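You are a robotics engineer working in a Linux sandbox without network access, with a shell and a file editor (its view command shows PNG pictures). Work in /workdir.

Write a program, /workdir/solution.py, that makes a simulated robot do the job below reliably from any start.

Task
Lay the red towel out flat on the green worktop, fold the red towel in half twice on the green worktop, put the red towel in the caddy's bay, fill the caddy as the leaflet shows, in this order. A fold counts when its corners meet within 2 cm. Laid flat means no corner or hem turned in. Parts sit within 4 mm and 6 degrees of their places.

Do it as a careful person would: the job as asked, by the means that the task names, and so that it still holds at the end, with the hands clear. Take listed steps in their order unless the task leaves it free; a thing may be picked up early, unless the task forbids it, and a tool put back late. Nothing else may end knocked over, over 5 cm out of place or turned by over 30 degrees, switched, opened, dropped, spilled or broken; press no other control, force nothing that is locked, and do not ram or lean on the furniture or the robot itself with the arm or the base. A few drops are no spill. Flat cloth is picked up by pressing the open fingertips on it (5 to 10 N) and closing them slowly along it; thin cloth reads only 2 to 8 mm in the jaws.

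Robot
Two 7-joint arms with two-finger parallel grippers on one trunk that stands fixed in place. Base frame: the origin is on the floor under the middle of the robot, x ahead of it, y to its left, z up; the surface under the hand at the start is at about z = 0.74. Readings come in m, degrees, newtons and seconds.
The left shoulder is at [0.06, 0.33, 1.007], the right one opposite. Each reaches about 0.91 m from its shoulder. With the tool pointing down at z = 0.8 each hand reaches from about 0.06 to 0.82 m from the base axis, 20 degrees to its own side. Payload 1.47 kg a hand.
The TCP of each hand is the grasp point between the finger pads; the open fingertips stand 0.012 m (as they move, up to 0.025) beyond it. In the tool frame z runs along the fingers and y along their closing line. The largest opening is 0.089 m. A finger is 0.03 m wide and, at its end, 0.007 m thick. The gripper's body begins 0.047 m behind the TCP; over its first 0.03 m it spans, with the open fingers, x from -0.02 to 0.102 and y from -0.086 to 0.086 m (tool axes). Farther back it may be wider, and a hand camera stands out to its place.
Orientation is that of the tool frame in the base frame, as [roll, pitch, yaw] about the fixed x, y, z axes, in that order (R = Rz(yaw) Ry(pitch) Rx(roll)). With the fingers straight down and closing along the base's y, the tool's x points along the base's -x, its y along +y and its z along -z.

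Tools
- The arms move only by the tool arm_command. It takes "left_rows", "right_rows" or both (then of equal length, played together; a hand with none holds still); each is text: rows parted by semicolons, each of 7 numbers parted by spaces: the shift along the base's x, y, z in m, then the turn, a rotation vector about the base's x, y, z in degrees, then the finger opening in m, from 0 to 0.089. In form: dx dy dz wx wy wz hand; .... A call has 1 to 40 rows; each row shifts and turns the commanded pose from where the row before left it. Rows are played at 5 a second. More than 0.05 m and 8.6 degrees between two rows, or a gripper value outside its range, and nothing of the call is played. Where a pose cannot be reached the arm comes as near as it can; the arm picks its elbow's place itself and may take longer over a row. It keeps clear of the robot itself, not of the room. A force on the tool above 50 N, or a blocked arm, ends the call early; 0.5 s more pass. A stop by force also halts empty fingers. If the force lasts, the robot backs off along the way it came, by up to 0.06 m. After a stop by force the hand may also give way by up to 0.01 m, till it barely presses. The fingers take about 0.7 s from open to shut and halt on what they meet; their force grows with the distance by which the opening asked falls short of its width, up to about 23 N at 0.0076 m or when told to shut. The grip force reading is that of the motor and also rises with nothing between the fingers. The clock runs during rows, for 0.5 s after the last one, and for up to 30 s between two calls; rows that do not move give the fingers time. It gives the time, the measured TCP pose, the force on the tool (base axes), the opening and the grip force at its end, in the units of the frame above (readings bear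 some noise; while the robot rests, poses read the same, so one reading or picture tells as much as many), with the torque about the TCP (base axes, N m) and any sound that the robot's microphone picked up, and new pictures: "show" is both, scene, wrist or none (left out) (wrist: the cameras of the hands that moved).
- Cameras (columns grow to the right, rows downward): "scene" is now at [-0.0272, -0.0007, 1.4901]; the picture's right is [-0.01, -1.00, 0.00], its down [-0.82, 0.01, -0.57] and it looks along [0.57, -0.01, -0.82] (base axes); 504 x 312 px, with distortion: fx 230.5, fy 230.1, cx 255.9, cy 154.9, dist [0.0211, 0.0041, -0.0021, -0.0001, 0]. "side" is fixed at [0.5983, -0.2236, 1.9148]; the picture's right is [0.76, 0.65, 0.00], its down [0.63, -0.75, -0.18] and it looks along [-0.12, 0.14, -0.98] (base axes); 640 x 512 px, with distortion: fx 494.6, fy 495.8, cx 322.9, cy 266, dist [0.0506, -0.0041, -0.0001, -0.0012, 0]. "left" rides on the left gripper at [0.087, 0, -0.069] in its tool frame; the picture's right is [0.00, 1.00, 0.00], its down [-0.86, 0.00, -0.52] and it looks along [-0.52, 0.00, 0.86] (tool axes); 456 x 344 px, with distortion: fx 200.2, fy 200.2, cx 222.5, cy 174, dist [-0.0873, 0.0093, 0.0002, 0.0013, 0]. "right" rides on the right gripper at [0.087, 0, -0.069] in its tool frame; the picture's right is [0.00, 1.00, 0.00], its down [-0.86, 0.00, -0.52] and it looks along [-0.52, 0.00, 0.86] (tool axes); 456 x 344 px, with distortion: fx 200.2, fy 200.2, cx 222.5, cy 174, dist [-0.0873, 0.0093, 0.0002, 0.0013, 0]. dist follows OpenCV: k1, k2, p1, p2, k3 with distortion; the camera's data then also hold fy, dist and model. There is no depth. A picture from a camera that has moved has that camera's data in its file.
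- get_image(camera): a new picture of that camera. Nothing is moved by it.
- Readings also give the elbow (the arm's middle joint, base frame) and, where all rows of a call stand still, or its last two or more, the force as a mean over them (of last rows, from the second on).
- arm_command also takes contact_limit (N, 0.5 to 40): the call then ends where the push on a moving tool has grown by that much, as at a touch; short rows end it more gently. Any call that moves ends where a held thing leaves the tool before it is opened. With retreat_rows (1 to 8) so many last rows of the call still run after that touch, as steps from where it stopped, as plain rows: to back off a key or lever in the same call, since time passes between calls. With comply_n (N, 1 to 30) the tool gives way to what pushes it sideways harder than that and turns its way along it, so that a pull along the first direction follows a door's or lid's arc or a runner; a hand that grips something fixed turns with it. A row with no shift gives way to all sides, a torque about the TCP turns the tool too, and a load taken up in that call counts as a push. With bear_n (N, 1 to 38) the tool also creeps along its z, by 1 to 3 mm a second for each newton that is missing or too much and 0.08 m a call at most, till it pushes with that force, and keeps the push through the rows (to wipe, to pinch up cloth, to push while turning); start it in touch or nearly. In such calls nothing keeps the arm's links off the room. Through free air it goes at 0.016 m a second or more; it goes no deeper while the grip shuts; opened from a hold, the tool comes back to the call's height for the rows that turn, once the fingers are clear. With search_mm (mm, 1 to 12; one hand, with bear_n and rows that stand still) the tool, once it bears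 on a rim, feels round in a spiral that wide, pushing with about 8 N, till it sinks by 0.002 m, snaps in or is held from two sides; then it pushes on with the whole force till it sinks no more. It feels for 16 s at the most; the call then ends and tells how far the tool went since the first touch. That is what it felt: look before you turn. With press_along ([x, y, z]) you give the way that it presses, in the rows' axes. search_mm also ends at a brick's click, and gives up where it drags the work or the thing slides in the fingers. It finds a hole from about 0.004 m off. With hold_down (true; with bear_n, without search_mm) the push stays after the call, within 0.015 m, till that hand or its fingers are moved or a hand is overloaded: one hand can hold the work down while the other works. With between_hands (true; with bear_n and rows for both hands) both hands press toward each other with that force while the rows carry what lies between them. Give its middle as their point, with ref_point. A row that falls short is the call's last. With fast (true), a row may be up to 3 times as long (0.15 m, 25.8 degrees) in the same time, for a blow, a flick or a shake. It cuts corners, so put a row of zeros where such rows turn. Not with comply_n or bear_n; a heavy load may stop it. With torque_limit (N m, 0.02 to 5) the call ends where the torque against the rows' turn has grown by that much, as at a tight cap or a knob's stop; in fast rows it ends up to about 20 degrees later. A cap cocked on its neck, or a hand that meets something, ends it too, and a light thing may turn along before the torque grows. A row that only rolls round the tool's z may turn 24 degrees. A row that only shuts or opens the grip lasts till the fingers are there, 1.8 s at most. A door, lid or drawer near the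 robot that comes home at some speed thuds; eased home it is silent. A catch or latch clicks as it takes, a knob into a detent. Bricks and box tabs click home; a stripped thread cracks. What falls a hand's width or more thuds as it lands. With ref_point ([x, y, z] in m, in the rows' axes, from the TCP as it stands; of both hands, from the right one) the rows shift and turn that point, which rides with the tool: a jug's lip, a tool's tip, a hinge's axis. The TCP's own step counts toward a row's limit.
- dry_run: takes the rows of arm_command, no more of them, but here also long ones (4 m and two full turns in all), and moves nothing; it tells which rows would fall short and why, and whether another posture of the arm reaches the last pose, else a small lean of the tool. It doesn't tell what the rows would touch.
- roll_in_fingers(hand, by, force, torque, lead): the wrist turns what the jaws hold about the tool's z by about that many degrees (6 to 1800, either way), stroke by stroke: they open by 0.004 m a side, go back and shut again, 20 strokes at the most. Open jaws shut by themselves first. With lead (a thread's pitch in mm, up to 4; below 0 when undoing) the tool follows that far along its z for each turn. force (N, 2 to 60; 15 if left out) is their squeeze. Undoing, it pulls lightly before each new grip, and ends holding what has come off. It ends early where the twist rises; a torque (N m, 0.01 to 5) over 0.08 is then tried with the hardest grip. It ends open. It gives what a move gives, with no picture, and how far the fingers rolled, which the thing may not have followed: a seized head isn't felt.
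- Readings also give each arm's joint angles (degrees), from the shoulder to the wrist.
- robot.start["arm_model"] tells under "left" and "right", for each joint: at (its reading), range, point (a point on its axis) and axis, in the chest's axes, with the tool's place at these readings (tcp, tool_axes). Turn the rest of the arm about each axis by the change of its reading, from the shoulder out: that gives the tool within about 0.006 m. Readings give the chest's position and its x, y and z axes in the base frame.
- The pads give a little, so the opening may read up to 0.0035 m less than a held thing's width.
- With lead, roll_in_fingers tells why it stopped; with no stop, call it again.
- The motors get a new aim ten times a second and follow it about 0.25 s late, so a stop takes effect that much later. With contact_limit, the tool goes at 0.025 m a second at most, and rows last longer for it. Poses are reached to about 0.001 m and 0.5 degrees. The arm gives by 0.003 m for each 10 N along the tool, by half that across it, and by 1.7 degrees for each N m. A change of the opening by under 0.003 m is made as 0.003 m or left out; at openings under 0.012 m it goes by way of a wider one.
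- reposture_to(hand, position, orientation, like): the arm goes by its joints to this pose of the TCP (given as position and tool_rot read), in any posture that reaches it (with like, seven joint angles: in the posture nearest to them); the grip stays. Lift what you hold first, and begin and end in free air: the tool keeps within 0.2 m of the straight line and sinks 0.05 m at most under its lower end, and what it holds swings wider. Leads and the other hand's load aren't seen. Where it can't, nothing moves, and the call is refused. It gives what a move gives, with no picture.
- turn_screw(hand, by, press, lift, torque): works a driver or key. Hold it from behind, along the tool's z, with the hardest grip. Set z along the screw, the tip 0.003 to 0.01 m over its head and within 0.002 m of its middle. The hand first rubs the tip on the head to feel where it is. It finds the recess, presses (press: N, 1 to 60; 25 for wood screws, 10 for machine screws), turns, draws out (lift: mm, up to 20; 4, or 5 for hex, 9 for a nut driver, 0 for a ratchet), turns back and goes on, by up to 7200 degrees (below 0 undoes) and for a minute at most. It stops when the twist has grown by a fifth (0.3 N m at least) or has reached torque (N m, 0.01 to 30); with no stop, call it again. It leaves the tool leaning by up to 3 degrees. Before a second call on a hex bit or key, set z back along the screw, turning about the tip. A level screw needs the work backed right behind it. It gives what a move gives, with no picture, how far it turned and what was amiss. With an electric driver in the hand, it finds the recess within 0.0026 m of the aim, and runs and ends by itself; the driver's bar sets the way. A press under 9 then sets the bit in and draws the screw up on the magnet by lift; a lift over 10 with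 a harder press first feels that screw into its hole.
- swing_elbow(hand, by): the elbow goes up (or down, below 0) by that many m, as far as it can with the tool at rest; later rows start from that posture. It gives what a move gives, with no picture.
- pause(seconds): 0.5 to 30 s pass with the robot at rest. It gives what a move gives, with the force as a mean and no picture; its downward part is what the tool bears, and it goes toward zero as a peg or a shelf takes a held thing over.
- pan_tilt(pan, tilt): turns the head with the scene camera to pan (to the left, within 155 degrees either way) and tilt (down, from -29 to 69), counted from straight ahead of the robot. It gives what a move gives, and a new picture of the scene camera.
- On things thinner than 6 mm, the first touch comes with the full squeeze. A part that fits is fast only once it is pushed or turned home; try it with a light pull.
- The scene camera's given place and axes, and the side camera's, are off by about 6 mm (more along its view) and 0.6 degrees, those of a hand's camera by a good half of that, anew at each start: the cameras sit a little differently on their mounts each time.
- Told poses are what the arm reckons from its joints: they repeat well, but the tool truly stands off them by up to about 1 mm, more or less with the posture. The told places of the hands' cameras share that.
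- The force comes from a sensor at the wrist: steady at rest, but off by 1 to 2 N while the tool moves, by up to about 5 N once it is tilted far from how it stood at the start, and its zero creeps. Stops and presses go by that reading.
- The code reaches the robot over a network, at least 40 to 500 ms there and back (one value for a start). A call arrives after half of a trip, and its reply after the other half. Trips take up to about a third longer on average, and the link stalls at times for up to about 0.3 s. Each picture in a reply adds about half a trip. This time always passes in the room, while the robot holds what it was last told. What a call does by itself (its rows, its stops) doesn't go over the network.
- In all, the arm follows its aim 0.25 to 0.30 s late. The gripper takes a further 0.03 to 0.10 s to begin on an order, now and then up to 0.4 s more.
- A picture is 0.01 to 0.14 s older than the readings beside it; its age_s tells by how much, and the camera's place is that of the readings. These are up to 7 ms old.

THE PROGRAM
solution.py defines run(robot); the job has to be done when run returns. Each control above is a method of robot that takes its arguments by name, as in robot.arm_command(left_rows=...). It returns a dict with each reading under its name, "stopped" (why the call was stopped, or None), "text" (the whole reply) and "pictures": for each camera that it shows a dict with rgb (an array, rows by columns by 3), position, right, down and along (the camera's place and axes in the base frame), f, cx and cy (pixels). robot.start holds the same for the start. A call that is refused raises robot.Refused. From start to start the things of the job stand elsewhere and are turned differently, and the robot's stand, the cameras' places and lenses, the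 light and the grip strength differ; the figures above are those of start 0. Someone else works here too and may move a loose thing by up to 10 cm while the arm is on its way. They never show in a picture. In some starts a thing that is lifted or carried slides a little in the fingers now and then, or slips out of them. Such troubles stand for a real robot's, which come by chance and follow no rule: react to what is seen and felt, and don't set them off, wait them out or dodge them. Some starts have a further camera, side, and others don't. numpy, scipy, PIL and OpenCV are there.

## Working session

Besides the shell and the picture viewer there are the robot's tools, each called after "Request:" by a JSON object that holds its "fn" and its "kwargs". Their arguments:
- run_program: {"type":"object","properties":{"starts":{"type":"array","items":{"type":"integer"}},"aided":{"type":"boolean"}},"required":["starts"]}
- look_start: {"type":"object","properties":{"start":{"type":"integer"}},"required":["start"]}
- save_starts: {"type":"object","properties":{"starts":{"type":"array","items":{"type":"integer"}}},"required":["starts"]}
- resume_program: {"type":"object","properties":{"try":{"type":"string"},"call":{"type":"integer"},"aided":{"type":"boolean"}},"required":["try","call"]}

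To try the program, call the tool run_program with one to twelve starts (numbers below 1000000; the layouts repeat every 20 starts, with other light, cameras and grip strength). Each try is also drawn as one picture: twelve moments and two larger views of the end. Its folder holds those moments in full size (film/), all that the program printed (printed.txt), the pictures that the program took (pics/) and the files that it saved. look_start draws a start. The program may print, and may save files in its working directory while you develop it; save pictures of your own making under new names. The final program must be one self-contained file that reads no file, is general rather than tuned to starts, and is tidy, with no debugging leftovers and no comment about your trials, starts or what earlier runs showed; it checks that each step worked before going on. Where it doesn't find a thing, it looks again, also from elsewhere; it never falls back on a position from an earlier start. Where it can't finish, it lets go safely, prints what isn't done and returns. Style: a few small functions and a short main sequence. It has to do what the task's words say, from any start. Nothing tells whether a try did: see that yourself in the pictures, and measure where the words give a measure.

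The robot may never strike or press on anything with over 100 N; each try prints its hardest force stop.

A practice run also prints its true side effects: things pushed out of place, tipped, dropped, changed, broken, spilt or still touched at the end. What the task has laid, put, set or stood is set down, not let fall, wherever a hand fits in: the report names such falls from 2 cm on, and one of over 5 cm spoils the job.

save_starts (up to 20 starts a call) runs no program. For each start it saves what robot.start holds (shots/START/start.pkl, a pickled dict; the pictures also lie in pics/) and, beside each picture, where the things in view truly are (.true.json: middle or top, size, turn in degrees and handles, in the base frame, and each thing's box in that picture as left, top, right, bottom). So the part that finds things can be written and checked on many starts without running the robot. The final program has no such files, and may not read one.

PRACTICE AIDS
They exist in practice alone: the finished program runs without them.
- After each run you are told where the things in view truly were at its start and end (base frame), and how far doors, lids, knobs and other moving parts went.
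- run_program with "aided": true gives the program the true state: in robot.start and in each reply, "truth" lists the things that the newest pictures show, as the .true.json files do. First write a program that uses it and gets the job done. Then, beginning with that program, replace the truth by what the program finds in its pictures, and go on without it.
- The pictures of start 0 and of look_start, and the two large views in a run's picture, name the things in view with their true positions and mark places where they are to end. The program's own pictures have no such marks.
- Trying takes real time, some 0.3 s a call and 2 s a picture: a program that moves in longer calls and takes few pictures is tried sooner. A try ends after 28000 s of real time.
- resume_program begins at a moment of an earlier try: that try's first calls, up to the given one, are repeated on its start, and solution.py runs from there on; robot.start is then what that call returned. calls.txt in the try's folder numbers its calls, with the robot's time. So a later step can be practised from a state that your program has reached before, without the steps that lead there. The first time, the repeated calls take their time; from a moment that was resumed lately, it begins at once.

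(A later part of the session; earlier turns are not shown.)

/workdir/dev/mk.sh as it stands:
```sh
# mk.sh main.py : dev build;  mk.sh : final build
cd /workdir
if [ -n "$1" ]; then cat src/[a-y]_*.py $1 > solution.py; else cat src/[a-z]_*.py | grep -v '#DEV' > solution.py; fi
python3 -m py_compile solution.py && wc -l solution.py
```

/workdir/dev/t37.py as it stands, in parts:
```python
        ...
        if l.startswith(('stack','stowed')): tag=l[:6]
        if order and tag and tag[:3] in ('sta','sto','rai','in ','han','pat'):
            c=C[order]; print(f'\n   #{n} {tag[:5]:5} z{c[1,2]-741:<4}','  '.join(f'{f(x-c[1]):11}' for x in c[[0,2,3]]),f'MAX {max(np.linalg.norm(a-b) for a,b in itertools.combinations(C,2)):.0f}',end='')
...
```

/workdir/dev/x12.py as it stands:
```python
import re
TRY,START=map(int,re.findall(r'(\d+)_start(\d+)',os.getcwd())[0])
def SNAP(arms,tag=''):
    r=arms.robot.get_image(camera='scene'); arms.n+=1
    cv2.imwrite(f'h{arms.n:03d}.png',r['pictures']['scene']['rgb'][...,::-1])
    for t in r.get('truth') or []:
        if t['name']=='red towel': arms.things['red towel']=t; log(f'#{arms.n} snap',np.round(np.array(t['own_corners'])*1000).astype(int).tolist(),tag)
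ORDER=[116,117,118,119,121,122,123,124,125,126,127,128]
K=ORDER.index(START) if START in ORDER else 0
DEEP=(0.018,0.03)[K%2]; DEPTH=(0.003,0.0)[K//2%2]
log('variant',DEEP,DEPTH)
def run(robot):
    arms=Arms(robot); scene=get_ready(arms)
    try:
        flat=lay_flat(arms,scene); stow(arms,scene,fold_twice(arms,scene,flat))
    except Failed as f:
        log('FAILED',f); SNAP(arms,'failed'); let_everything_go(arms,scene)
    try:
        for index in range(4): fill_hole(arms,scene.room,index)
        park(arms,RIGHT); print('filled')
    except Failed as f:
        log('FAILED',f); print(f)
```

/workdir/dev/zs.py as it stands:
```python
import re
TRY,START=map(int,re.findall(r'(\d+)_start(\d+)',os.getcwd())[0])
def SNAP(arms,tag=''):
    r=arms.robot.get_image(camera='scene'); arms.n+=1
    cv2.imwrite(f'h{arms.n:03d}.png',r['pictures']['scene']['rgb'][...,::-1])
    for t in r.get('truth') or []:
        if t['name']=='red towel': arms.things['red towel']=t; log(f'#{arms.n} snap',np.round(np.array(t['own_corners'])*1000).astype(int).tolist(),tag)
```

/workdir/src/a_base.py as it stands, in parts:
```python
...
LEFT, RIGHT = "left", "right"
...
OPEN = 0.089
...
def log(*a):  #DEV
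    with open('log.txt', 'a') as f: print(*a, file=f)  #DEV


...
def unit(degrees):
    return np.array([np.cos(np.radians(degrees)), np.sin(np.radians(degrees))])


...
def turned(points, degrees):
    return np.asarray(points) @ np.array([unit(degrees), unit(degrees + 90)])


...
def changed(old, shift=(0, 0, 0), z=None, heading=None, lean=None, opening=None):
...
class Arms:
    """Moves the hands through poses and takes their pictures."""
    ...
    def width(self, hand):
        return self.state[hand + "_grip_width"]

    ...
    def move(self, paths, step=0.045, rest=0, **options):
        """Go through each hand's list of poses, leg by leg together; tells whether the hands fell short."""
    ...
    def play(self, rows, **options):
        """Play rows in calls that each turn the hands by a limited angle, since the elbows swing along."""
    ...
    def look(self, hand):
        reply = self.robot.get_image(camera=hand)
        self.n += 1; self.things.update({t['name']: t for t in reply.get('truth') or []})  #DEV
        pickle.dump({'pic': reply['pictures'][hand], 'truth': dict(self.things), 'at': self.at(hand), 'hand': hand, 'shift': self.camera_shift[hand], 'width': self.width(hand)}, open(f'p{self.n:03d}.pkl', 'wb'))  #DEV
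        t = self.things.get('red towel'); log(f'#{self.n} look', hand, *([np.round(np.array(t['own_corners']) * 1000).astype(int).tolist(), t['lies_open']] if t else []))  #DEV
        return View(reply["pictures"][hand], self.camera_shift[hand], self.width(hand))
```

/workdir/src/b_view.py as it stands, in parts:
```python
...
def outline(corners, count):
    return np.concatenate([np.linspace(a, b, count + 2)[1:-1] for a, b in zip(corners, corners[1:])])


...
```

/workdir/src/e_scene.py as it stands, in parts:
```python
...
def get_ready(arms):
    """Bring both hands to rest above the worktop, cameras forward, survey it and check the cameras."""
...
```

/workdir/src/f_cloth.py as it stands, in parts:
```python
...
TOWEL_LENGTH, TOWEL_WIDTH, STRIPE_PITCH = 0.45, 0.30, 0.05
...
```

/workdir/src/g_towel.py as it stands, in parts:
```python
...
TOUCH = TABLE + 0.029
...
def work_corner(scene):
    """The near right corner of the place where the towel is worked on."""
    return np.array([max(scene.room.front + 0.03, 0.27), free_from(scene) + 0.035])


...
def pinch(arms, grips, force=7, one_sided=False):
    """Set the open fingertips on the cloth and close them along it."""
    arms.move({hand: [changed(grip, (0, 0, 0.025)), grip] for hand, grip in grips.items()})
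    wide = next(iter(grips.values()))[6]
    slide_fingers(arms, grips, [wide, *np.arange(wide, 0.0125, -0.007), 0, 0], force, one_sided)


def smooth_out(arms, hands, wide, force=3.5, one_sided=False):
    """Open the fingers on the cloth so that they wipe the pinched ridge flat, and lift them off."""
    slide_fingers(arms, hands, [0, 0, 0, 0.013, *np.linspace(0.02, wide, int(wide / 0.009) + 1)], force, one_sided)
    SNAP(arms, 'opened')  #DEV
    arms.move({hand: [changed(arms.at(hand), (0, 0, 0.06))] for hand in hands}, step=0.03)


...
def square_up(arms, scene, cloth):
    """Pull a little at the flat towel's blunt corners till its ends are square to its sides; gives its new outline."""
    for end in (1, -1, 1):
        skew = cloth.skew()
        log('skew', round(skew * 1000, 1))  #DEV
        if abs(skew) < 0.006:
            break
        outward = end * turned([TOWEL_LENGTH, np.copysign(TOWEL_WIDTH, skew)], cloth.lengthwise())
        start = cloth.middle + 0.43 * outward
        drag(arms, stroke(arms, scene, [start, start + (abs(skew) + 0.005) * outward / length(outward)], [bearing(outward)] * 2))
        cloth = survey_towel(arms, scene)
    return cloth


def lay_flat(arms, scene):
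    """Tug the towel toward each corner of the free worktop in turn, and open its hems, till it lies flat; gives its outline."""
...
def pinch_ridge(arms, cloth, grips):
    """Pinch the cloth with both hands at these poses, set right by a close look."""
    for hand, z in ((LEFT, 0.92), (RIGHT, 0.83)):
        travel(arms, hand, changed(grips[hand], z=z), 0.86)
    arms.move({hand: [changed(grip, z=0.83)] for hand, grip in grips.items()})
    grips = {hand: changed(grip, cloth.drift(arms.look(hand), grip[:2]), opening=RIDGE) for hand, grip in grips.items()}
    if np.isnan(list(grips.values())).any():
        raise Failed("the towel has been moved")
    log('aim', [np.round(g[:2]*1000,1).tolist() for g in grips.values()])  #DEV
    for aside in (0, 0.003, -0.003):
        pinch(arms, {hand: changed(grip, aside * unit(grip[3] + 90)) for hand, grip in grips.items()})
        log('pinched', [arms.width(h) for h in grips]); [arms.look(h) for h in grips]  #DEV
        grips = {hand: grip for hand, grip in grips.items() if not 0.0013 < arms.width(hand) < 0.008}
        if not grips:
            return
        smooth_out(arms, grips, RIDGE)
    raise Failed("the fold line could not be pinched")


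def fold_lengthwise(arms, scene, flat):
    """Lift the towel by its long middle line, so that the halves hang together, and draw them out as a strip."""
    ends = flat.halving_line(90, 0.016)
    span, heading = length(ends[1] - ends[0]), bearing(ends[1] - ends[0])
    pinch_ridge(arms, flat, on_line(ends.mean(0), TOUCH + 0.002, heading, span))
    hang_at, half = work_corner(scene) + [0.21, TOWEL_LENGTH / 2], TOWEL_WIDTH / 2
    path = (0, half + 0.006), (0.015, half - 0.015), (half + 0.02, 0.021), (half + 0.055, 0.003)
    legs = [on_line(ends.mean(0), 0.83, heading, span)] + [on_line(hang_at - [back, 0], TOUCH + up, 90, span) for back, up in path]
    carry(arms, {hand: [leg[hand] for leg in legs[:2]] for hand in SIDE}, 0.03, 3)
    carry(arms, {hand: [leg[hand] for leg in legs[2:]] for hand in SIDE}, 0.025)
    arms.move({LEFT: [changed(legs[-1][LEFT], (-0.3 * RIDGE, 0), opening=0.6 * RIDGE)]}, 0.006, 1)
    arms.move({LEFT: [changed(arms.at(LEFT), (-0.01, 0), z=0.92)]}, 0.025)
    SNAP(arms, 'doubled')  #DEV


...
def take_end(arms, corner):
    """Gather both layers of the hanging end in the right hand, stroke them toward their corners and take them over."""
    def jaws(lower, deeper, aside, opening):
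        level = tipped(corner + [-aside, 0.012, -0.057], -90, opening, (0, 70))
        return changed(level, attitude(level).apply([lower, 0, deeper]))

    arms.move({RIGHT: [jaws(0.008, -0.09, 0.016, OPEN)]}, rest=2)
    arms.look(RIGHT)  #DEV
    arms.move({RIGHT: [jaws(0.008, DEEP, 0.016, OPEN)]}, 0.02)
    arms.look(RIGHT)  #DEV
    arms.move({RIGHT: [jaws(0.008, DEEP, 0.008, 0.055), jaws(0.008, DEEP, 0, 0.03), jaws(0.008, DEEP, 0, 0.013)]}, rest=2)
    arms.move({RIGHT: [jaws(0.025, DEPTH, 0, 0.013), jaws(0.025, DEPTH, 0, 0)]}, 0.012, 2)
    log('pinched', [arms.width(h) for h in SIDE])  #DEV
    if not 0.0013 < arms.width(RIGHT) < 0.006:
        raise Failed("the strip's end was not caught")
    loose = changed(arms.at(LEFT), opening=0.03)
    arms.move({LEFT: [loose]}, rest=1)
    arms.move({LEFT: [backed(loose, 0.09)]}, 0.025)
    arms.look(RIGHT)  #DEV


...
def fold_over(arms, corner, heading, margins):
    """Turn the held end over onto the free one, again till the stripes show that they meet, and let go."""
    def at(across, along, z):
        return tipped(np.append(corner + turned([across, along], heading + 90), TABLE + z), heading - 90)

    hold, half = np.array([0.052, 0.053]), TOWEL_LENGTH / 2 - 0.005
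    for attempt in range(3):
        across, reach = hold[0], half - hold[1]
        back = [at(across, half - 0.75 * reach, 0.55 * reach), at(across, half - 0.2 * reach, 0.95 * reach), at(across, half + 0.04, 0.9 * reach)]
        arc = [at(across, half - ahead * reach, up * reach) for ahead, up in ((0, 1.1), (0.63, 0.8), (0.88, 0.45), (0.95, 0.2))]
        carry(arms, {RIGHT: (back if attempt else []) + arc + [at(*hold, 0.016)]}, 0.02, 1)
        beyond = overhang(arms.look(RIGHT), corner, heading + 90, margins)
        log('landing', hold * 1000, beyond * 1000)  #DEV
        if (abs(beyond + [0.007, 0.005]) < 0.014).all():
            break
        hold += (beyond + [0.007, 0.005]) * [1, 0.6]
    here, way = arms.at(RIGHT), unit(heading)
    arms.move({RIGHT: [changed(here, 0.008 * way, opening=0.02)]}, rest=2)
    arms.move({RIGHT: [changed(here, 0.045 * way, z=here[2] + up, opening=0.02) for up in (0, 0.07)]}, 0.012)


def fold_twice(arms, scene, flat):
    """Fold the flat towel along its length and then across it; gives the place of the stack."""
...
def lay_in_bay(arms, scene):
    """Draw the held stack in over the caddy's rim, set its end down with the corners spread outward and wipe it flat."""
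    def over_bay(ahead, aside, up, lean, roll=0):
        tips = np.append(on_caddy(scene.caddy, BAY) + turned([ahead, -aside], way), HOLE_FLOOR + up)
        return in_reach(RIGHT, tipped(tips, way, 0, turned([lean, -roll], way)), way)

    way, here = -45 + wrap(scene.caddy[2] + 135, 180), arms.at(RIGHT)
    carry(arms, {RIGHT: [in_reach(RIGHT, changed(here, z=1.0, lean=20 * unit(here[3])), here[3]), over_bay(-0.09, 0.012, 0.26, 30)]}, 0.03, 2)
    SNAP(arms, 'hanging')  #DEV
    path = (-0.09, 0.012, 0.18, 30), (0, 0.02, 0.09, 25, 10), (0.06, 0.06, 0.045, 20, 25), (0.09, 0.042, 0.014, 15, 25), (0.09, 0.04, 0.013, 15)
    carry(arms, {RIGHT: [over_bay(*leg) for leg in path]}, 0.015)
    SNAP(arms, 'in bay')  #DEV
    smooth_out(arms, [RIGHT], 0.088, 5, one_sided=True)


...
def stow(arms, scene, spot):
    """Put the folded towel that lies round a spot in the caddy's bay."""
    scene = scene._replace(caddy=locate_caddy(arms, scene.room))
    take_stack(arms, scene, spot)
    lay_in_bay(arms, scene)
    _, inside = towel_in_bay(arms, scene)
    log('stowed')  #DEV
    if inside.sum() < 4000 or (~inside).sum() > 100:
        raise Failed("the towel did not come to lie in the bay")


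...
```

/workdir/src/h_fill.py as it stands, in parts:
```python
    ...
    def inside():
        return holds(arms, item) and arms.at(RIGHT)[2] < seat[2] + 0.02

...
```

View /workdir/view/a.png

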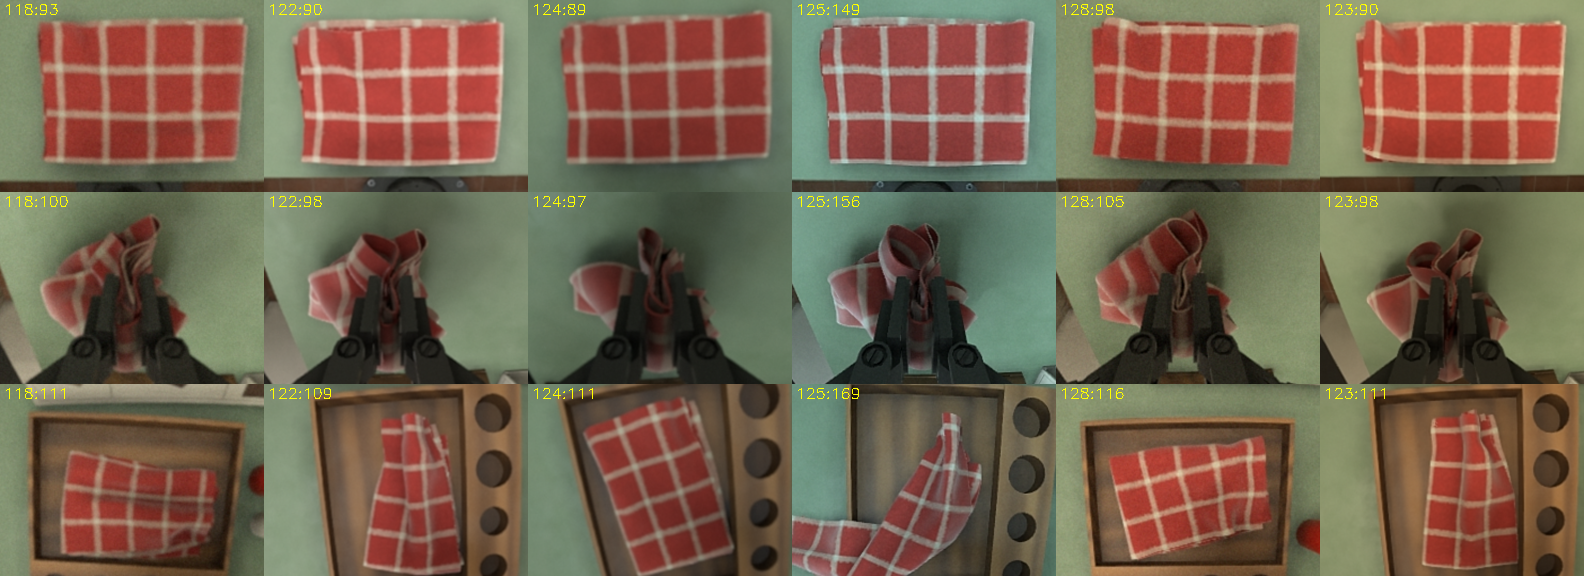

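```bash
cd /workdir; python3 dev/t28.py 50 | grep -E 'stack' | sed -E 's/.*halves [^ ]+ //' | cut -c1-150; python3 dev/t28.py 51 | grep -E 'stack' | sed -E 's/.*halves [^ ]+ //' | cut -c1-150;  sed -n '/^def take_stack/,/^def towel_in_bay/p' dev/g_towel_050.py; python3 - <<'E'
import re,pickle,cv2,glob,numpy as np
ims=[]
for d in sorted(glob.glob('runs/050_start*'))+sorted(glob.glob('runs/051_start*'))+sorted(glob.glob('runs/054_start*')):
    t=open(d+'/log.txt').read(); by=re.findall(r'#(\d+) look right[^\n]*\nbay[^\n]*\nstowed',t)
    if not by: continue
    im=pickle.load(open(d+f'/p{int(by[0]):03d}.pkl','rb'))['pic']['rgb'][35:195,135:315,::-1]
    im=cv2.resize(im,(153,136),interpolation=cv2.INTER_AREA); cv2.putText(im,d[6:8]+':'+d.split('start')[1],(3,14),0,0.45,(0,255,255),1); ims.append(im)
while len(ims)%9: ims.append(ims[0]*0)
cv2.imwrite('view/a.png',np.vstack([np.hstack(ims[i:i+9]) for i in range(0,len(ims),9)]))
E
```

```text
MAX 14 p81 LB0.07 rai18 han19 in 18 bay 5610 0 #102 stowed MAX 33 K M S P SLIP#177 P SLIP#195 P | END MAX 33 The job is done.
MAX 15 p128 
MAX 16 p128 
MAX 24 p108 LB0.0 rai26 han26 in 25 bay 5551 0 #105 stowed MAX 32 K M S P | END MAX 32 The job is done.
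MAX 20 #83 FAILED forced fai20 bay 0 0 
MAX 19 p85 LB0.04 rai11 han15 in 10 bay 5811 0 #97 stowed MAX 10 K M S P | END MAX 10 The job is done.
MAX 20 p72 LB0.0 rai20 han23 in 19 bay 5006 0 #144 stowed MAX 23 K M S | END MAX 23 Stopped, since the salt pot was not found. Not done: put the salt 
MAX 13 p72 LB0.01 rai11 han9 in 13 bay 5846 0 #99 stowed MAX 11 K SLIP#113 K M S P | END MAX 10 The job is done.
MAX 18 p66 LB0.22 rai15 
MAX 22 
MAX 22 p129 
MAX 15 p91 LB0.0 rai21 han17 in 16 bay 4070 0 #127 stowed MAX 16 #127 FAILED forced fai16 bay 4051 0 
MAX 19 p72 LB0.08 rai13 han17 in 14 bay 5629 0 #114 stowed MAX 20 K M S REC P | END MAX 20 The job is done.
MAX 22 p72 LB0.08 rai13 han11 in 11 bay 5841 0 #130 stowed MAX 26 K M SLIP#163 M S P | END MAX 26 The job is done.
MAX 37 p120 
MAX 33 p123 
MAX 24 p99 LB0.0 rai25 han25 in 22 bay 4645 0 #122 stowed MAX 22 K M S SLIP#191 S #200 UP S #214 UP S S S S S | END MAX 22 Stopped, since the salt pot
MAX 17 p72 LB0.17 rai12 
MAX 17 #122 FAILED the towel's corners do not meet fai17 bay 0 0 
MAX 18 p72 LB0.06 rai10 han12 in 14 bay 5207 0 #574 stowed MAX 14 K M S P | END MAX 14 The job is done.
MAX 22 p68 LB0.01 rai17 han20 B in 30 ope33 rel37 bay 5651 0 #141 stowed MAX 37 p112 rep28 D in 30 ope27 rel29 bay 0 0 
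MAX 9 p63 LB0.52 rai97 ope71 
MAX 71 #99 FAILED the towel's corners do not meet fai71 bay 0 0 
MAX 48 p67 LB0.3 rai124 han250 E in 85 ope88 rel91 bay 5113 0 #93 stowed MAX 91 p76 rep96 B in 135 ope135 rel142 bay 0 0 
MAX 44 p66 LB0.01 rai40 han39 B in 43 ope52 rel64 bay 5019 0 #94 stowed MAX 64 p129 rep60 D in 59 ope69 rel73 bay 0 0 
MAX 72 p127 LB0.14 rai70 han332 D in 322 ope304 rel304 bay 6625 2626 #133 stowed MAX 304 #133 FAILED the towel did not come to lie in the bay fai304 b
MAX 10 p75 LB0.09 rai18 han16 E in 12 ope6 rel7 bay 5991 0 #150 stowed MAX 7 p120 rep9 B in 59 ope65 rel67 bay 0 0 
MAX 19 p145 LB0.0 rai24 han23 B in 17 ope16 rel18 bay 4958 0 #140 stowed MAX 18 p84 rep13 D in 33 ope33 rel32 bay 0 0 
MAX 23 p80 LB0.0 rai25 han27 D in 25 ope25 rel20 bay 5347 0 #147 stowed MAX 20 p144 rep20 E in 25 ope23 rel23 bay 0 0 
MAX 18 p72 LB0.0 rai13 han11 E in 28 ope27 rel27 bay 5807 0 #153 stowed MAX 27 p72 rep24 B in 96 ope105 rel109 bay 0 0 
MAX 16 p92 LB0.0 rai12 han12 B in 39 ope57 rel62 REC bay 4774 0 #106 stowed MAX 62 p140 rep42 D in 40 ope42 rel45 bay 0 0 
MAX 13 p64 LB0.53 rai98 ope62 
MAX 62 #101 FAILED the towel's corners do not meet fai62 bay 0 0 
MAX 11 p80 LB0.13 rai22 han26 E in 16 ope16 rel17 bay 5899 0 #115 stowed MAX 17 p80 rep17 B in 90 ope96 rel97 bay 0 0 
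def take_stack(arms, scene, spot):
    """Pinch all four layers at the end with the corners, whose finger stays where it is, and raise that end."""
    for inset in (0.018, 0.011, 0.022, 0.015):
        stack = look_at_stack(arms, scene, spot)
        spot, (corner, heading) = stack.middle, stack.far_left()
        grip = pose(corner + turned([inset + OPEN / 2, 0.02], heading + 90), TOUCH + 0.005, heading, OPEN)
        travel(arms, RIGHT, changed(grip, z=0.83), 0.86)
        if not length(stack.drift(arms.look(RIGHT), grip[:2])) < 0.008:
            continue
        to_corner = OPEN / 2 * unit(heading - 90)
        pinch(arms, {RIGHT: grip}, {RIGHT: to_corner}, 10)
        log('pinched', [arms.width(RIGHT)])  #DEV
        if 0.004 < arms.width(RIGHT) < 0.0118 and raise_end(arms, corner, heading):
            return
        smooth_out(arms, {RIGHT: -to_corner}, 0.088)
    raise Failed("the folded towel could not be picked up")


def lay_in_bay(arms, scene):
    """Draw the held stack in over the caddy's rim, set its end down and open the fingers away from the corners."""
    def over_bay(ahead, z, lean, aside=0.0):
        return in_reach(RIGHT, pose(on_caddy(scene.caddy, BAY) + turned([ahead, -aside], way), z, way, 0, lean * unit(way)), way)

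    way, here = -45 + wrap(scene.caddy[2] + 135, 180), arms.at(RIGHT)
    carry(arms, {RIGHT: [in_reach(RIGHT, changed(here, z=1.0, lean=20 * unit(here[3])), here[3]), over_bay(-0.1, 1.03, 30)]}, 0.03, 2)
    SNAP(arms, 'hanging')  #DEV
    carry(arms, {RIGHT: [over_bay(-0.1, 0.95, 30), over_bay(-0.01, 0.85, 25), over_bay(0.06, 0.8, 20), over_bay(0.085, 0.783, 15, 0.03)]}, 0.02)
    SNAP(arms, 'in bay')  #DEV
    arms.move({RIGHT: [changed(arms.at(RIGHT), OPEN / 2 * unit(way + 90), opening=OPEN)]}, 0.005, 1)
    arms.move({RIGHT: [changed(arms.at(RIGHT), (0, 0, 0.06))]}, 0.03)


def towel_in_bay(arms, scene):
```

View /workdir/view/a.png

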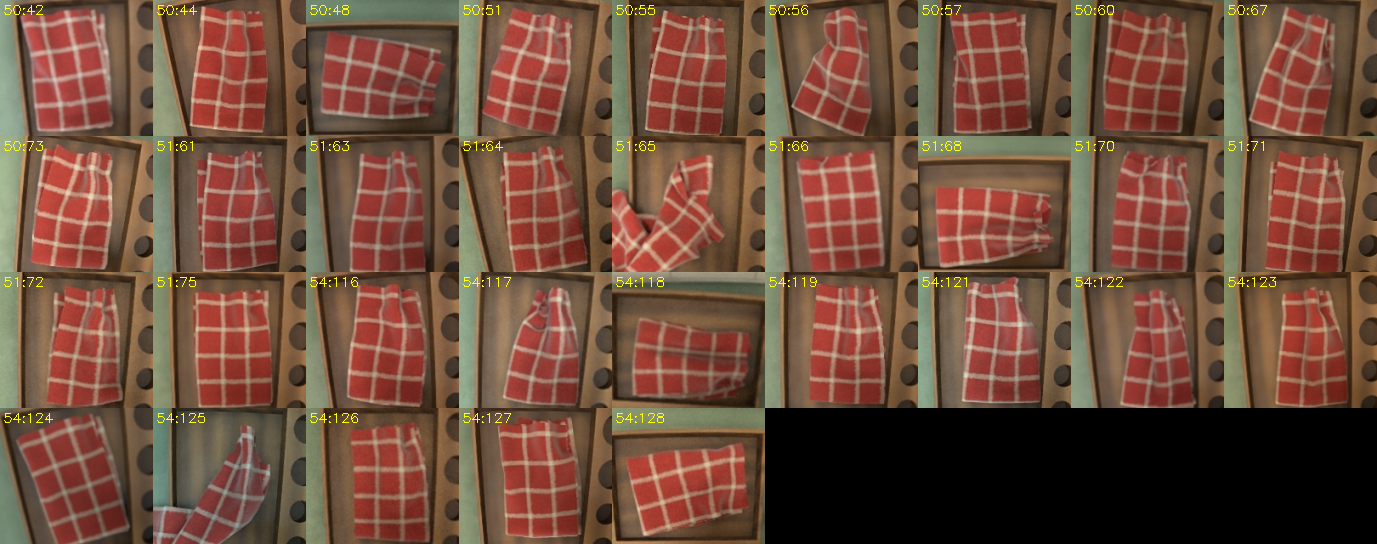

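```bash
cd /workdir; cp src/g_towel.py dev/g_towel_054.py; python3 - <<'E'
s=open('src/g_towel.py').read()
def rep(a,b):
    global s
    assert s.count(a)==1,a
    s=s.replace(a,b)
rep('''    """Pull a little at the flat towel's blunt corners till its ends are square to its sides; gives its new outline."""
    for end in (1, -1, 1):
        skew = cloth.skew()
        log('skew', round(skew * 1000, 1))  #DEV
        if abs(skew) < 0.006:
''','''    """Pull a little at the flat towel's corners till it has just the slight skew that folding takes out; gives its new outline."""
    for end in (1, -1, 1, -1):
        skew = cloth.skew() - 0.004
        log('skew', round(skew * 1000 + 4, 1))  #DEV
        if abs(skew) < 0.0045:
''')
rep('''    for aside in (0, 0.003, -0.003):
        pinch(arms, {hand: changed(grip, aside * unit(grip[3] + 90)) for hand, grip in grips.items()})
''','''    for aside, thickest in ((0, 0.0042), (0.003, 0.0042), (-0.003, 0.009)):
        pinch(arms, {hand: changed(grip, aside * unit(grip[3] + 90)) for hand, grip in grips.items()})
''')
rep("if not 0.0013 < arms.width(hand) < 0.008}","if not 0.0013 < arms.width(hand) < thickest}")
rep('''work_corner(scene) + [0.21, TOWEL_LENGTH / 2], TOWEL_WIDTH / 2
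    path = (0, half + 0.006), (0.015, half - 0.015), (half + 0.02, 0.021), (half + 0.055, 0.003)
''','''work_corner(scene) + [0.235, TOWEL_LENGTH / 2], TOWEL_WIDTH / 2
    path = (0, half + 0.006), (0.005, half - 0.023), (0.1, half - 0.055), (half + 0.045, 0.021), (half + 0.08, 0.003)
''')
rep("np.array([0.052, 0.053])","np.array([0.051, 0.058])")
rep("(abs(beyond + [0.007, 0.005]) < 0.014).all()","(abs(beyond + [0.006, 0.004]) < [0.014, 0.017]).all()")
rep("hold += (beyond + [0.007, 0.005])","hold += (beyond + [0.006, 0.004])")
rep('''for up in (0, 0.07)]}, 0.012)
''','''for up in (0, 0.03)]}, 0.012)
    SNAP(arms, 'released')  #DEV
    arms.move({RIGHT: [at(0.018, 0.05, 0.045), at(0.018, 0.05, 0.015), at(0.012, 0.012, 0.012)]}, 0.015)
    arms.play({RIGHT: [[0] * 7] * 4}, bear_n=3)
    arms.move({RIGHT: [at(0.012, 0.012, 0.08)]}, 0.025)
''')
rep("jaws(0.008, DEEP, 0.016, OPEN)]}, 0.02)\n    arms.look(RIGHT)  #DEV\n","jaws(0.008, DEEP, 0.016, OPEN)]}, 0.02)\n")
rep("rest=2)\n    arms.look(RIGHT)  #DEV\n    arms.move({RIGHT: [jaws(0.008, DEEP","rest=2)\n    arms.move({RIGHT: [jaws(0.008, DEEP")
s=s.replace("DEEP","0.022").replace("DEPTH","0.003")
rep("turned([inset + OPEN / 2, 0.02], heading + 90), TOUCH + 0.005, heading, OPEN)","turned([inset + WIDE / 2, 0.024], heading + 90), TOUCH + 0.005, heading, WIDE)")
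rep("(0.06, 0.06, 0.045, 20, 25), (0.09, 0.042, 0.014, 15, 25), (0.09, 0.04, 0.013, 15)","(0.06, 0.06, 0.045, 20, 25), (0.085, 0.042, 0.014, LEAN, 25), (0.085, 0.04, 0.013, LEAN)")
rep('''    SNAP(arms, 'in bay')  #DEV
    smooth_out(arms, [RIGHT], 0.088, 5, one_sided=True)''','''    SNAP(arms, 'in bay')  #DEV
    arms.look(RIGHT)  #DEV
    smooth_out(arms, [RIGHT], 0.088, WIPE, one_sided=True)''')
rep("    SNAP(arms, 'opened')  #DEV\n","    SNAP(arms, 'opened'); [arms.look(h) for h in hands]  #DEV\n")
rep("if inside.sum() < 4000 or","if inside.sum() < 3000 or")
open('src/g_towel.py','w').write(s)
E
cat > dev/m9.py <<'E'
ORDER=[136,137,141,129,130,131,132,133,134,135,138,142]
K=ORDER.index(START) if START in ORDER else 0
WIDE=(0.089,0.075)[K%2]; WIPE=(5,10)[K//2%2]; LEAN=(15,5,15)[K//4%3]
log('variant',WIDE,WIPE,LEAN)
def run(robot):
    arms=Arms(robot); scene=get_ready(arms)
    try:
        flat=lay_flat(arms,scene); stow(arms,scene,fold_twice(arms,scene,flat))
    except Failed as f:
        log('FAILED',f); SNAP(arms,'failed')
E
cat dev/zs.py dev/m9.py > dev/x12.py; sh dev/mk.sh dev/x12.py; sed -i "s/'sta','sto','rai','in ','han','pat'/'sta','sto','rai','in ','han','rel'/" dev/t37.py
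```

```text
1514 solution.py
```

Request:
{"fn": "run_program", "kwargs": {"starts": [136,137,141,129,130,131,132,133,134,135,138,142], "aided": true}}

```text
start 136: the program ran to its end; ended at 252 s after 113 calls; force stops 0; side effects: none; picture: runs/055_start136/film.png
truly, at the start (base frame, m): red towel middle [0.639, 0.382, 0.758], its own corners [[0.587, 0.443, 0.741], [0.544, 0.331, 0.763], [0.663, 0.239, 0.741], [0.792, 0.43, 0.741]], 32% lying open; green worktop top [0.61, -0.05, 0.74], turned 90.0 degrees; caddy's bay top [0.514, -0.273, 0.746], turned -84.0 degrees; barbecue caddy middle [0.517, -0.306, 0.757], turned -84.0 degrees; ketchup bottle middle [0.494, -0.508, 0.818], turned -4.0 degrees; mustard bottle middle [0.413, -0.576, 0.818], turned 18.0 degrees; salt pot middle [0.559, -0.548, 0.781], turned 13.0 degrees; pepper pot middle [0.57, -0.628, 0.781], turned -60.0 degrees
truly, at the end (base frame, m): red towel middle [0.529, -0.274, 0.753], its own corners [[0.647, -0.303, 0.749], [0.64, -0.305, 0.747], [0.64, -0.301, 0.751], [0.644, -0.29, 0.75]], 25% lying open; green worktop top [0.61, -0.05, 0.74], turned 90.0 degrees; caddy's bay top [0.514, -0.273, 0.746], turned -84.0 degrees; barbecue caddy middle [0.517, -0.306, 0.757], turned -84.0 degrees; ketchup bottle middle [0.494, -0.508, 0.818], turned -4.0 degrees; mustard bottle middle [0.413, -0.576, 0.818], turned 18.0 degrees; salt pot middle [0.559, -0.548, 0.781], turned 13.0 degrees; pepper pot middle [0.57, -0.628, 0.781], turned -60.0 degrees; leaflet middle [0.784, -0.39, 0.873], turned -90.0 degrees

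start 137: the program ran to its end; ended at 264 s after 120 calls; force stops 0; side effects: none; picture: runs/055_start137/film.png
truly, at the start (base frame, m): red towel middle [0.529, 0.376, 0.759], its own corners [[0.499, 0.439, 0.741], [0.441, 0.332, 0.773], [0.554, 0.245, 0.741], [0.669, 0.412, 0.741]], 29% lying open; green worktop top [0.61, -0.05, 0.74], turned 90.0 degrees; caddy's bay top [0.503, -0.246, 0.746], turned -94.0 degrees; barbecue caddy middle [0.5, -0.28, 0.757], turned -94.0 degrees; ketchup bottle middle [0.553, -0.493, 0.818], turned -137.0 degrees; mustard bottle middle [0.378, -0.523, 0.818], turned -136.0 degrees; salt pot middle [0.608, -0.574, 0.781], turned -27.0 degrees; pepper pot middle [0.529, -0.592, 0.781], turned 21.0 degrees; leaflet middle [0.779, -0.423, 0.873], turned -90.0 degrees
truly, at the end (base frame, m): red towel middle [0.503, -0.257, 0.753], its own corners [[0.614, -0.313, 0.748], [0.602, -0.316, 0.747], [0.611, -0.304, 0.751], [0.612, -0.301, 0.749]], 25% lying open; green worktop top [0.61, -0.05, 0.74], turned 90.0 degrees; caddy's bay top [0.503, -0.246, 0.746], turned -94.0 degrees; barbecue caddy middle [0.5, -0.28, 0.757], turned -94.0 degrees; ketchup bottle middle [0.553, -0.493, 0.818], turned -137.0 degrees; mustard bottle middle [0.378, -0.523, 0.818], turned -136.0 degrees; salt pot middle [0.608, -0.574, 0.781], turned -27.0 degrees; pepper pot middle [0.529, -0.592, 0.781], turned 21.0 degrees; leaflet middle [0.779, -0.423, 0.873], turned -90.0 degrees

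start 141: the program ran to its end; ended at 387 s after 151 calls; force stops 0; side effects: none; picture: runs/055_start141/film.png
truly, at the start (base frame, m): red towel middle [0.628, 0.329, 0.759], its own corners [[0.579, 0.387, 0.741], [0.555, 0.257, 0.746], [0.681, 0.203, 0.741], [0.742, 0.36, 0.741]], 29% lying open; green worktop top [0.66, -0.05, 0.74], turned 90.0 degrees; caddy's bay top [0.537, -0.288, 0.746], turned -91.0 degrees; barbecue caddy middle [0.537, -0.322, 0.757], turned -91.0 degrees; ketchup bottle middle [0.461, -0.665, 0.818], turned 3.0 degrees; mustard bottle middle [0.409, -0.532, 0.818], turned -59.0 degrees; salt pot middle [0.645, -0.568, 0.781], turned 0.0 degrees; pepper pot middle [0.558, -0.551, 0.781], turned 126.0 degrees
truly, at the end (base frame, m): red towel middle [0.543, -0.321, 0.757], its own corners [[0.643, -0.36, 0.757], [0.634, -0.362, 0.758], [0.653, -0.347, 0.759], [0.649, -0.347, 0.758]], 19% lying open; green worktop top [0.66, -0.05, 0.74], turned 90.0 degrees; caddy's bay top [0.537, -0.288, 0.746], turned -91.0 degrees; barbecue caddy middle [0.537, -0.322, 0.757], turned -91.0 degrees; ketchup bottle middle [0.461, -0.665, 0.818], turned 3.0 degrees; mustard bottle middle [0.409, -0.532, 0.818], turned -59.0 degrees; salt pot middle [0.645, -0.568, 0.781], turned 0.0 degrees; pepper pot middle [0.558, -0.551, 0.781], turned 126.0 degrees; leaflet middle [0.824, -0.397, 0.873], turned -88.0 degrees

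start 129: the program ran to its end; ended at 315 s after 138 calls; force stops 0; side effects: none; picture: runs/055_start129/film.png
truly, at the start (base frame, m): red towel middle [0.417, 0.257, 0.759], its own corners [[0.351, 0.308, 0.741], [0.337, 0.15, 0.741], [0.509, 0.174, 0.741], [0.535, 0.375, 0.741]], 32% lying open; green worktop top [0.46, -0.1, 0.74], turned 90.0 degrees; caddy's bay top [0.345, -0.265, 0.746], turned -87.0 degrees; barbecue caddy middle [0.347, -0.299, 0.757], turned -87.0 degrees; ketchup bottle middle [0.308, -0.537, 0.818], turned 100.0 degrees; mustard bottle middle [0.375, -0.609, 0.818], turned 76.0 degrees; salt pot middle [0.482, -0.538, 0.781], turned 148.0 degrees; pepper pot middle [0.326, -0.692, 0.781], turned 61.0 degrees; leaflet middle [0.634, -0.44, 0.873], turned -90.0 degrees
truly, at the end (base frame, m): red towel middle [0.355, -0.265, 0.752], its own corners [[0.466, -0.301, 0.752], [0.472, -0.296, 0.747], [0.462, -0.312, 0.749], [0.46, -0.311, 0.747]], 26% lying open; green worktop top [0.46, -0.1, 0.74], turned 90.0 degrees; caddy's bay top [0.345, -0.265, 0.746], turned -87.0 degrees; barbecue caddy middle [0.347, -0.299, 0.757], turned -87.0 degrees; ketchup bottle middle [0.308, -0.537, 0.818], turned 100.0 degrees; mustard bottle middle [0.375, -0.609, 0.818], turned 76.0 degrees; salt pot middle [0.482, -0.538, 0.781], turned 148.0 degrees; pepper pot middle [0.326, -0.692, 0.781], turned 61.0 degrees; leaflet middle [0.634, -0.44, 0.873], turned -90.0 degrees

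start 130: the program ran to its end; ended at 348 s after 139 calls; force stops 0; side effects: none; picture: runs/055_start130/film.png
truly, at the start (base frame, m): red towel middle [0.553, 0.316, 0.758], its own corners [[0.49, 0.349, 0.741], [0.478, 0.201, 0.742], [0.646, 0.228, 0.741], [0.682, 0.421, 0.741]], 33% lying open; green worktop top [0.61, -0.1, 0.74], turned 90.0 degrees; caddy's bay top [0.501, -0.291, 0.746], turned -94.0 degrees; barbecue caddy middle [0.498, -0.325, 0.757], turned -94.0 degrees; ketchup bottle middle [0.406, -0.661, 0.818], turned 102.0 degrees; mustard bottle middle [0.494, -0.584, 0.818], turned -156.0 degrees; salt pot middle [0.634, -0.575, 0.781], turned -107.0 degrees; pepper pot middle [0.655, -0.66, 0.781], turned -117.0 degrees
truly, at the end (base frame, m): red towel middle [0.483, -0.293, 0.758], its own corners [[0.605, -0.338, 0.749], [0.609, -0.335, 0.747], [0.594, -0.351, 0.747], [0.527, -0.278, 0.747]], 24% lying open; green worktop top [0.61, -0.1, 0.74], turned 90.0 degrees; caddy's bay top [0.501, -0.291, 0.746], turned -94.0 degrees; barbecue caddy middle [0.498, -0.325, 0.757], turned -94.0 degrees; ketchup bottle middle [0.406, -0.661, 0.818], turned 102.0 degrees; mustard bottle middle [0.494, -0.584, 0.818], turned -156.0 degrees; salt pot middle [0.634, -0.575, 0.781], turned -107.0 degrees; pepper pot middle [0.655, -0.66, 0.781], turned -117.0 degrees; leaflet middle [0.768, -0.32, 0.873], turned -92.0 degrees

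start 131: the program ran to its end; ended at 285 s after 127 calls; force stops 0; side effects: none; picture: runs/055_start131/film.png
truly, at the start (base frame, m): red towel middle [0.485, 0.474, 0.756], its own corners [[0.452, 0.539, 0.741], [0.383, 0.419, 0.745], [0.487, 0.331, 0.741], [0.667, 0.466, 0.741]], 36% lying open; green worktop top [0.51, 0.0, 0.74], turned 90.0 degrees; caddy's bay top [0.401, -0.184, 0.746], turned -95.0 degrees; barbecue caddy middle [0.398, -0.218, 0.757], turned -95.0 degrees; ketchup bottle middle [0.387, -0.423, 0.818], turned -17.0 degrees; mustard bottle middle [0.404, -0.585, 0.818], turned -141.0 degrees; salt pot middle [0.503, -0.452, 0.781], turned -97.0 degrees; pepper pot middle [0.494, -0.591, 0.781], turned -114.0 degrees; leaflet middle [0.684, -0.34, 0.873], turned -90.0 degrees
truly, at the end (base frame, m): red towel middle [0.407, -0.216, 0.757], its own corners [[0.508, -0.263, 0.752], [0.496, -0.265, 0.753], [0.504, -0.254, 0.759], [0.508, -0.251, 0.757]], 20% lying open; green worktop top [0.51, 0.0, 0.74], turned 90.0 degrees; caddy's bay top [0.401, -0.184, 0.746], turned -95.0 degrees; barbecue caddy middle [0.398, -0.218, 0.757], turned -95.0 degrees; ketchup bottle middle [0.387, -0.423, 0.818], turned -17.0 degrees; mustard bottle middle [0.404, -0.585, 0.818], turned -141.0 degrees; salt pot middle [0.503, -0.452, 0.781], turned -97.0 degrees; pepper pot middle [0.494, -0.591, 0.781], turned -114.0 degrees; leaflet middle [0.684, -0.34, 0.873], turned -90.0 degrees

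start 132: the program ran to its end; ended at 368 s after 143 calls; force stops 0; side effects: none; picture: runs/055_start132/film.png
truly, at the start (base frame, m): red towel middle [0.523, 0.394, 0.756], its own corners [[0.462, 0.449, 0.741], [0.446, 0.302, 0.741], [0.613, 0.292, 0.741], [0.666, 0.488, 0.741]], 34% lying open; green worktop top [0.56, 0.05, 0.74], turned 90.0 degrees; caddy's bay top [0.456, -0.181, 0.746], turned -93.0 degrees; barbecue caddy middle [0.454, -0.215, 0.757], turned -93.0 degrees; ketchup bottle middle [0.443, -0.555, 0.818], turned -80.0 degrees; mustard bottle middle [0.432, -0.45, 0.818], turned 172.0 degrees; salt pot middle [0.536, -0.424, 0.781], turned -120.0 degrees; pepper pot middle [0.327, -0.501, 0.781], turned -82.0 degrees; leaflet middle [0.73, -0.274, 0.873], turned -90.0 degrees
truly, at the end (base frame, m): red towel middle [0.46, -0.209, 0.758], its own corners [[0.569, -0.249, 0.747], [0.536, -0.241, 0.755], [0.553, -0.25, 0.747], [0.546, -0.246, 0.747]], 20% lying open; green worktop top [0.56, 0.05, 0.74], turned 90.0 degrees; caddy's bay top [0.456, -0.181, 0.746], turned -93.0 degrees; barbecue caddy middle [0.454, -0.215, 0.757], turned -93.0 degrees; ketchup bottle middle [0.443, -0.555, 0.818], turned -80.0 degrees; mustard bottle middle [0.432, -0.45, 0.818], turned 172.0 degrees; salt pot middle [0.536, -0.424, 0.781], turned -120.0 degrees; pepper pot middle [0.327, -0.501, 0.781], turned -82.0 degrees; leaflet middle [0.73, -0.274, 0.873], turned -90.0 degrees

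start 133: the program ran to its end; ended at 233 s after 103 calls; force stops 0; side effects: none; picture: runs/055_start133/film.png
truly, at the start (base frame, m): red towel middle [0.636, 0.329, 0.757], its own corners [[0.572, 0.376, 0.741], [0.568, 0.236, 0.741], [0.712, 0.212, 0.741], [0.807, 0.415, 0.741]], 35% lying open; green worktop top [0.66, -0.05, 0.74], turned 90.0 degrees; caddy's bay top [0.568, -0.23, 0.746], turned -97.0 degrees; barbecue caddy middle [0.564, -0.264, 0.757], turned -97.0 degrees; ketchup bottle middle [0.502, -0.673, 0.818], turned -18.0 degrees; mustard bottle middle [0.444, -0.602, 0.818], turned -175.0 degrees; salt pot middle [0.656, -0.513, 0.781], turned -95.0 degrees; pepper pot middle [0.431, -0.472, 0.781], turned -17.0 degrees; leaflet middle [0.834, -0.39, 0.873], turned -90.0 degrees
truly, at the end (base frame, m): red towel middle [0.572, -0.249, 0.756], its own corners [[0.658, -0.297, 0.747], [0.675, -0.291, 0.753], [0.676, -0.289, 0.752], [0.666, -0.286, 0.747]], 21% lying open; green worktop top [0.66, -0.05, 0.74], turned 90.0 degrees; caddy's bay top [0.568, -0.23, 0.746], turned -97.0 degrees; barbecue caddy middle [0.564, -0.264, 0.757], turned -97.0 degrees; ketchup bottle middle [0.502, -0.673, 0.818], turned -18.0 degrees; mustard bottle middle [0.444, -0.602, 0.818], turned -175.0 degrees; salt pot middle [0.656, -0.513, 0.781], turned -95.0 degrees; pepper pot middle [0.431, -0.472, 0.781], turned -17.0 degrees; leaflet middle [0.834, -0.39, 0.873], turned -90.0 degrees

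start 134: the program ran to its end; ended at 267 s after 114 calls; force stops 0; side effects: none; picture: runs/055_start134/film.png
truly, at the start (base frame, m): red towel middle [0.505, 0.402, 0.757], its own corners [[0.456, 0.449, 0.741], [0.416, 0.357, 0.75], [0.579, 0.285, 0.741], [0.656, 0.476, 0.741]], 33% lying open; green worktop top [0.51, -0.05, 0.74], turned 90.0 degrees; caddy's bay top [0.404, -0.221, 0.746], turned -102.0 degrees; barbecue caddy middle [0.397, -0.254, 0.757], turned -102.0 degrees; ketchup bottle middle [0.288, -0.48, 0.818], turned -152.0 degrees; mustard bottle middle [0.402, -0.519, 0.818], turned -57.0 degrees; salt pot middle [0.321, -0.585, 0.781], turned -44.0 degrees; pepper pot middle [0.436, -0.624, 0.781], turned 158.0 degrees
truly, at the end (base frame, m): red towel middle [0.409, -0.237, 0.755], its own corners [[0.512, -0.289, 0.747], [0.495, -0.292, 0.747], [0.515, -0.286, 0.753], [0.512, -0.287, 0.748]], 23% lying open; green worktop top [0.51, -0.05, 0.74], turned 90.0 degrees; caddy's bay top [0.404, -0.221, 0.746], turned -102.0 degrees; barbecue caddy middle [0.397, -0.254, 0.757], turned -102.0 degrees; ketchup bottle middle [0.288, -0.48, 0.818], turned -152.0 degrees; mustard bottle middle [0.402, -0.519, 0.818], turned -57.0 degrees; salt pot middle [0.321, -0.585, 0.781], turned -44.0 degrees; pepper pot middle [0.436, -0.624, 0.781], turned 158.0 degrees; leaflet middle [0.682, -0.356, 0.873], turned -90.0 degrees

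start 135: the program ran to its end; ended at 277 s after 114 calls; force stops 0; side effects: none; picture: runs/055_start135/film.png
truly, at the start (base frame, m): red towel middle [0.66, 0.312, 0.757], its own corners [[0.624, 0.391, 0.741], [0.568, 0.255, 0.742], [0.686, 0.185, 0.741], [0.804, 0.343, 0.741]], 31% lying open; green worktop top [0.66, -0.1, 0.74], turned 90.0 degrees; caddy's bay top [0.541, -0.271, 0.746], turned -91.0 degrees; barbecue caddy middle [0.541, -0.305, 0.757], turned -91.0 degrees; ketchup bottle middle [0.502, -0.676, 0.818], turned -179.0 degrees; mustard bottle middle [0.548, -0.515, 0.818], turned -57.0 degrees; salt pot middle [0.647, -0.497, 0.781], turned -50.0 degrees; pepper pot middle [0.47, -0.562, 0.781], turned 12.0 degrees
truly, at the end (base frame, m): red towel middle [0.546, -0.291, 0.754], its own corners [[0.654, -0.337, 0.747], [0.646, -0.341, 0.747], [0.646, -0.33, 0.752], [0.652, -0.327, 0.75]], 23% lying open; green worktop top [0.66, -0.1, 0.74], turned 90.0 degrees; caddy's bay top [0.541, -0.271, 0.746], turned -91.0 degrees; barbecue caddy middle [0.541, -0.305, 0.757], turned -91.0 degrees; ketchup bottle middle [0.502, -0.676, 0.818], turned -179.0 degrees; mustard bottle middle [0.548, -0.515, 0.818], turned -57.0 degrees; salt pot middle [0.647, -0.497, 0.781], turned -50.0 degrees; pepper pot middle [0.47, -0.562, 0.781], turned 12.0 degrees; leaflet middle [0.822, -0.41, 0.873], turned -89.0 degrees

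start 138: the program ran to its end; ended at 393 s after 168 calls; force stops 0; side effects: none; picture: runs/055_start138/film.png
truly, at the start (base frame, m): red towel middle [0.547, 0.271, 0.758], its own corners [[0.525, 0.339, 0.741], [0.443, 0.228, 0.743], [0.547, 0.119, 0.741], [0.706, 0.265, 0.741]], 32% lying open; green worktop top [0.56, -0.1, 0.74], turned 90.0 degrees; caddy's bay top [0.508, -0.367, 0.746], turned 177.0 degrees; barbecue caddy middle [0.474, -0.365, 0.757], turned 177.0 degrees; ketchup bottle middle [0.533, -0.56, 0.818], turned -79.0 degrees; mustard bottle middle [0.473, -0.696, 0.818], turned 105.0 degrees; salt pot middle [0.468, -0.564, 0.781], turned 99.0 degrees; pepper pot middle [0.36, -0.676, 0.781], turned 166.0 degrees
truly, at the end (base frame, m): red towel middle [0.486, -0.373, 0.755], its own corners [[0.439, -0.465, 0.762], [0.435, -0.469, 0.754], [0.427, -0.468, 0.748], [0.424, -0.467, 0.747]], 23% lying open; green worktop top [0.56, -0.1, 0.74], turned 90.0 degrees; caddy's bay top [0.508, -0.367, 0.746], turned 177.0 degrees; barbecue caddy middle [0.474, -0.365, 0.757], turned 177.0 degrees; ketchup bottle middle [0.533, -0.56, 0.818], turned -79.0 degrees; mustard bottle middle [0.473, -0.696, 0.818], turned 105.0 degrees; salt pot middle [0.468, -0.564, 0.781], turned 99.0 degrees; pepper pot middle [0.36, -0.676, 0.781], turned 166.0 degrees; leaflet middle [0.734, -0.44, 0.873], turned -90.0 degrees

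start 142: the program ran to its end; ended at 305 s after 122 calls; force stops 0; side effects: none; picture: runs/055_start142/film.png
truly, at the start (base frame, m): red towel middle [0.57, 0.378, 0.758], its own corners [[0.543, 0.437, 0.741], [0.489, 0.319, 0.745], [0.586, 0.237, 0.741], [0.718, 0.403, 0.741]], 32% lying open; green worktop top [0.61, 0.0, 0.74], turned 90.0 degrees; caddy's bay top [0.507, -0.226, 0.746], turned -87.0 degrees; barbecue caddy middle [0.509, -0.26, 0.757], turned -87.0 degrees; ketchup bottle middle [0.487, -0.582, 0.818], turned -137.0 degrees; mustard bottle middle [0.615, -0.574, 0.818], turned 15.0 degrees; salt pot middle [0.402, -0.536, 0.781], turned 69.0 degrees; pepper pot middle [0.527, -0.498, 0.781], turned -164.0 degrees
truly, at the end (base frame, m): red towel middle [0.514, -0.245, 0.754], its own corners [[0.623, -0.28, 0.748], [0.616, -0.28, 0.747], [0.622, -0.273, 0.754], [0.625, -0.271, 0.751]], 24% lying open; green worktop top [0.61, 0.0, 0.74], turned 90.0 degrees; caddy's bay top [0.507, -0.226, 0.746], turned -87.0 degrees; barbecue caddy middle [0.509, -0.26, 0.757], turned -87.0 degrees; ketchup bottle middle [0.487, -0.582, 0.818], turned -137.0 degrees; mustard bottle middle [0.615, -0.574, 0.818], turned 15.0 degrees; salt pot middle [0.402, -0.536, 0.781], turned 69.0 degrees; pepper pot middle [0.527, -0.498, 0.781], turned -164.0 degrees; leaflet middle [0.773, -0.336, 0.873], turned -90.0 degrees
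```

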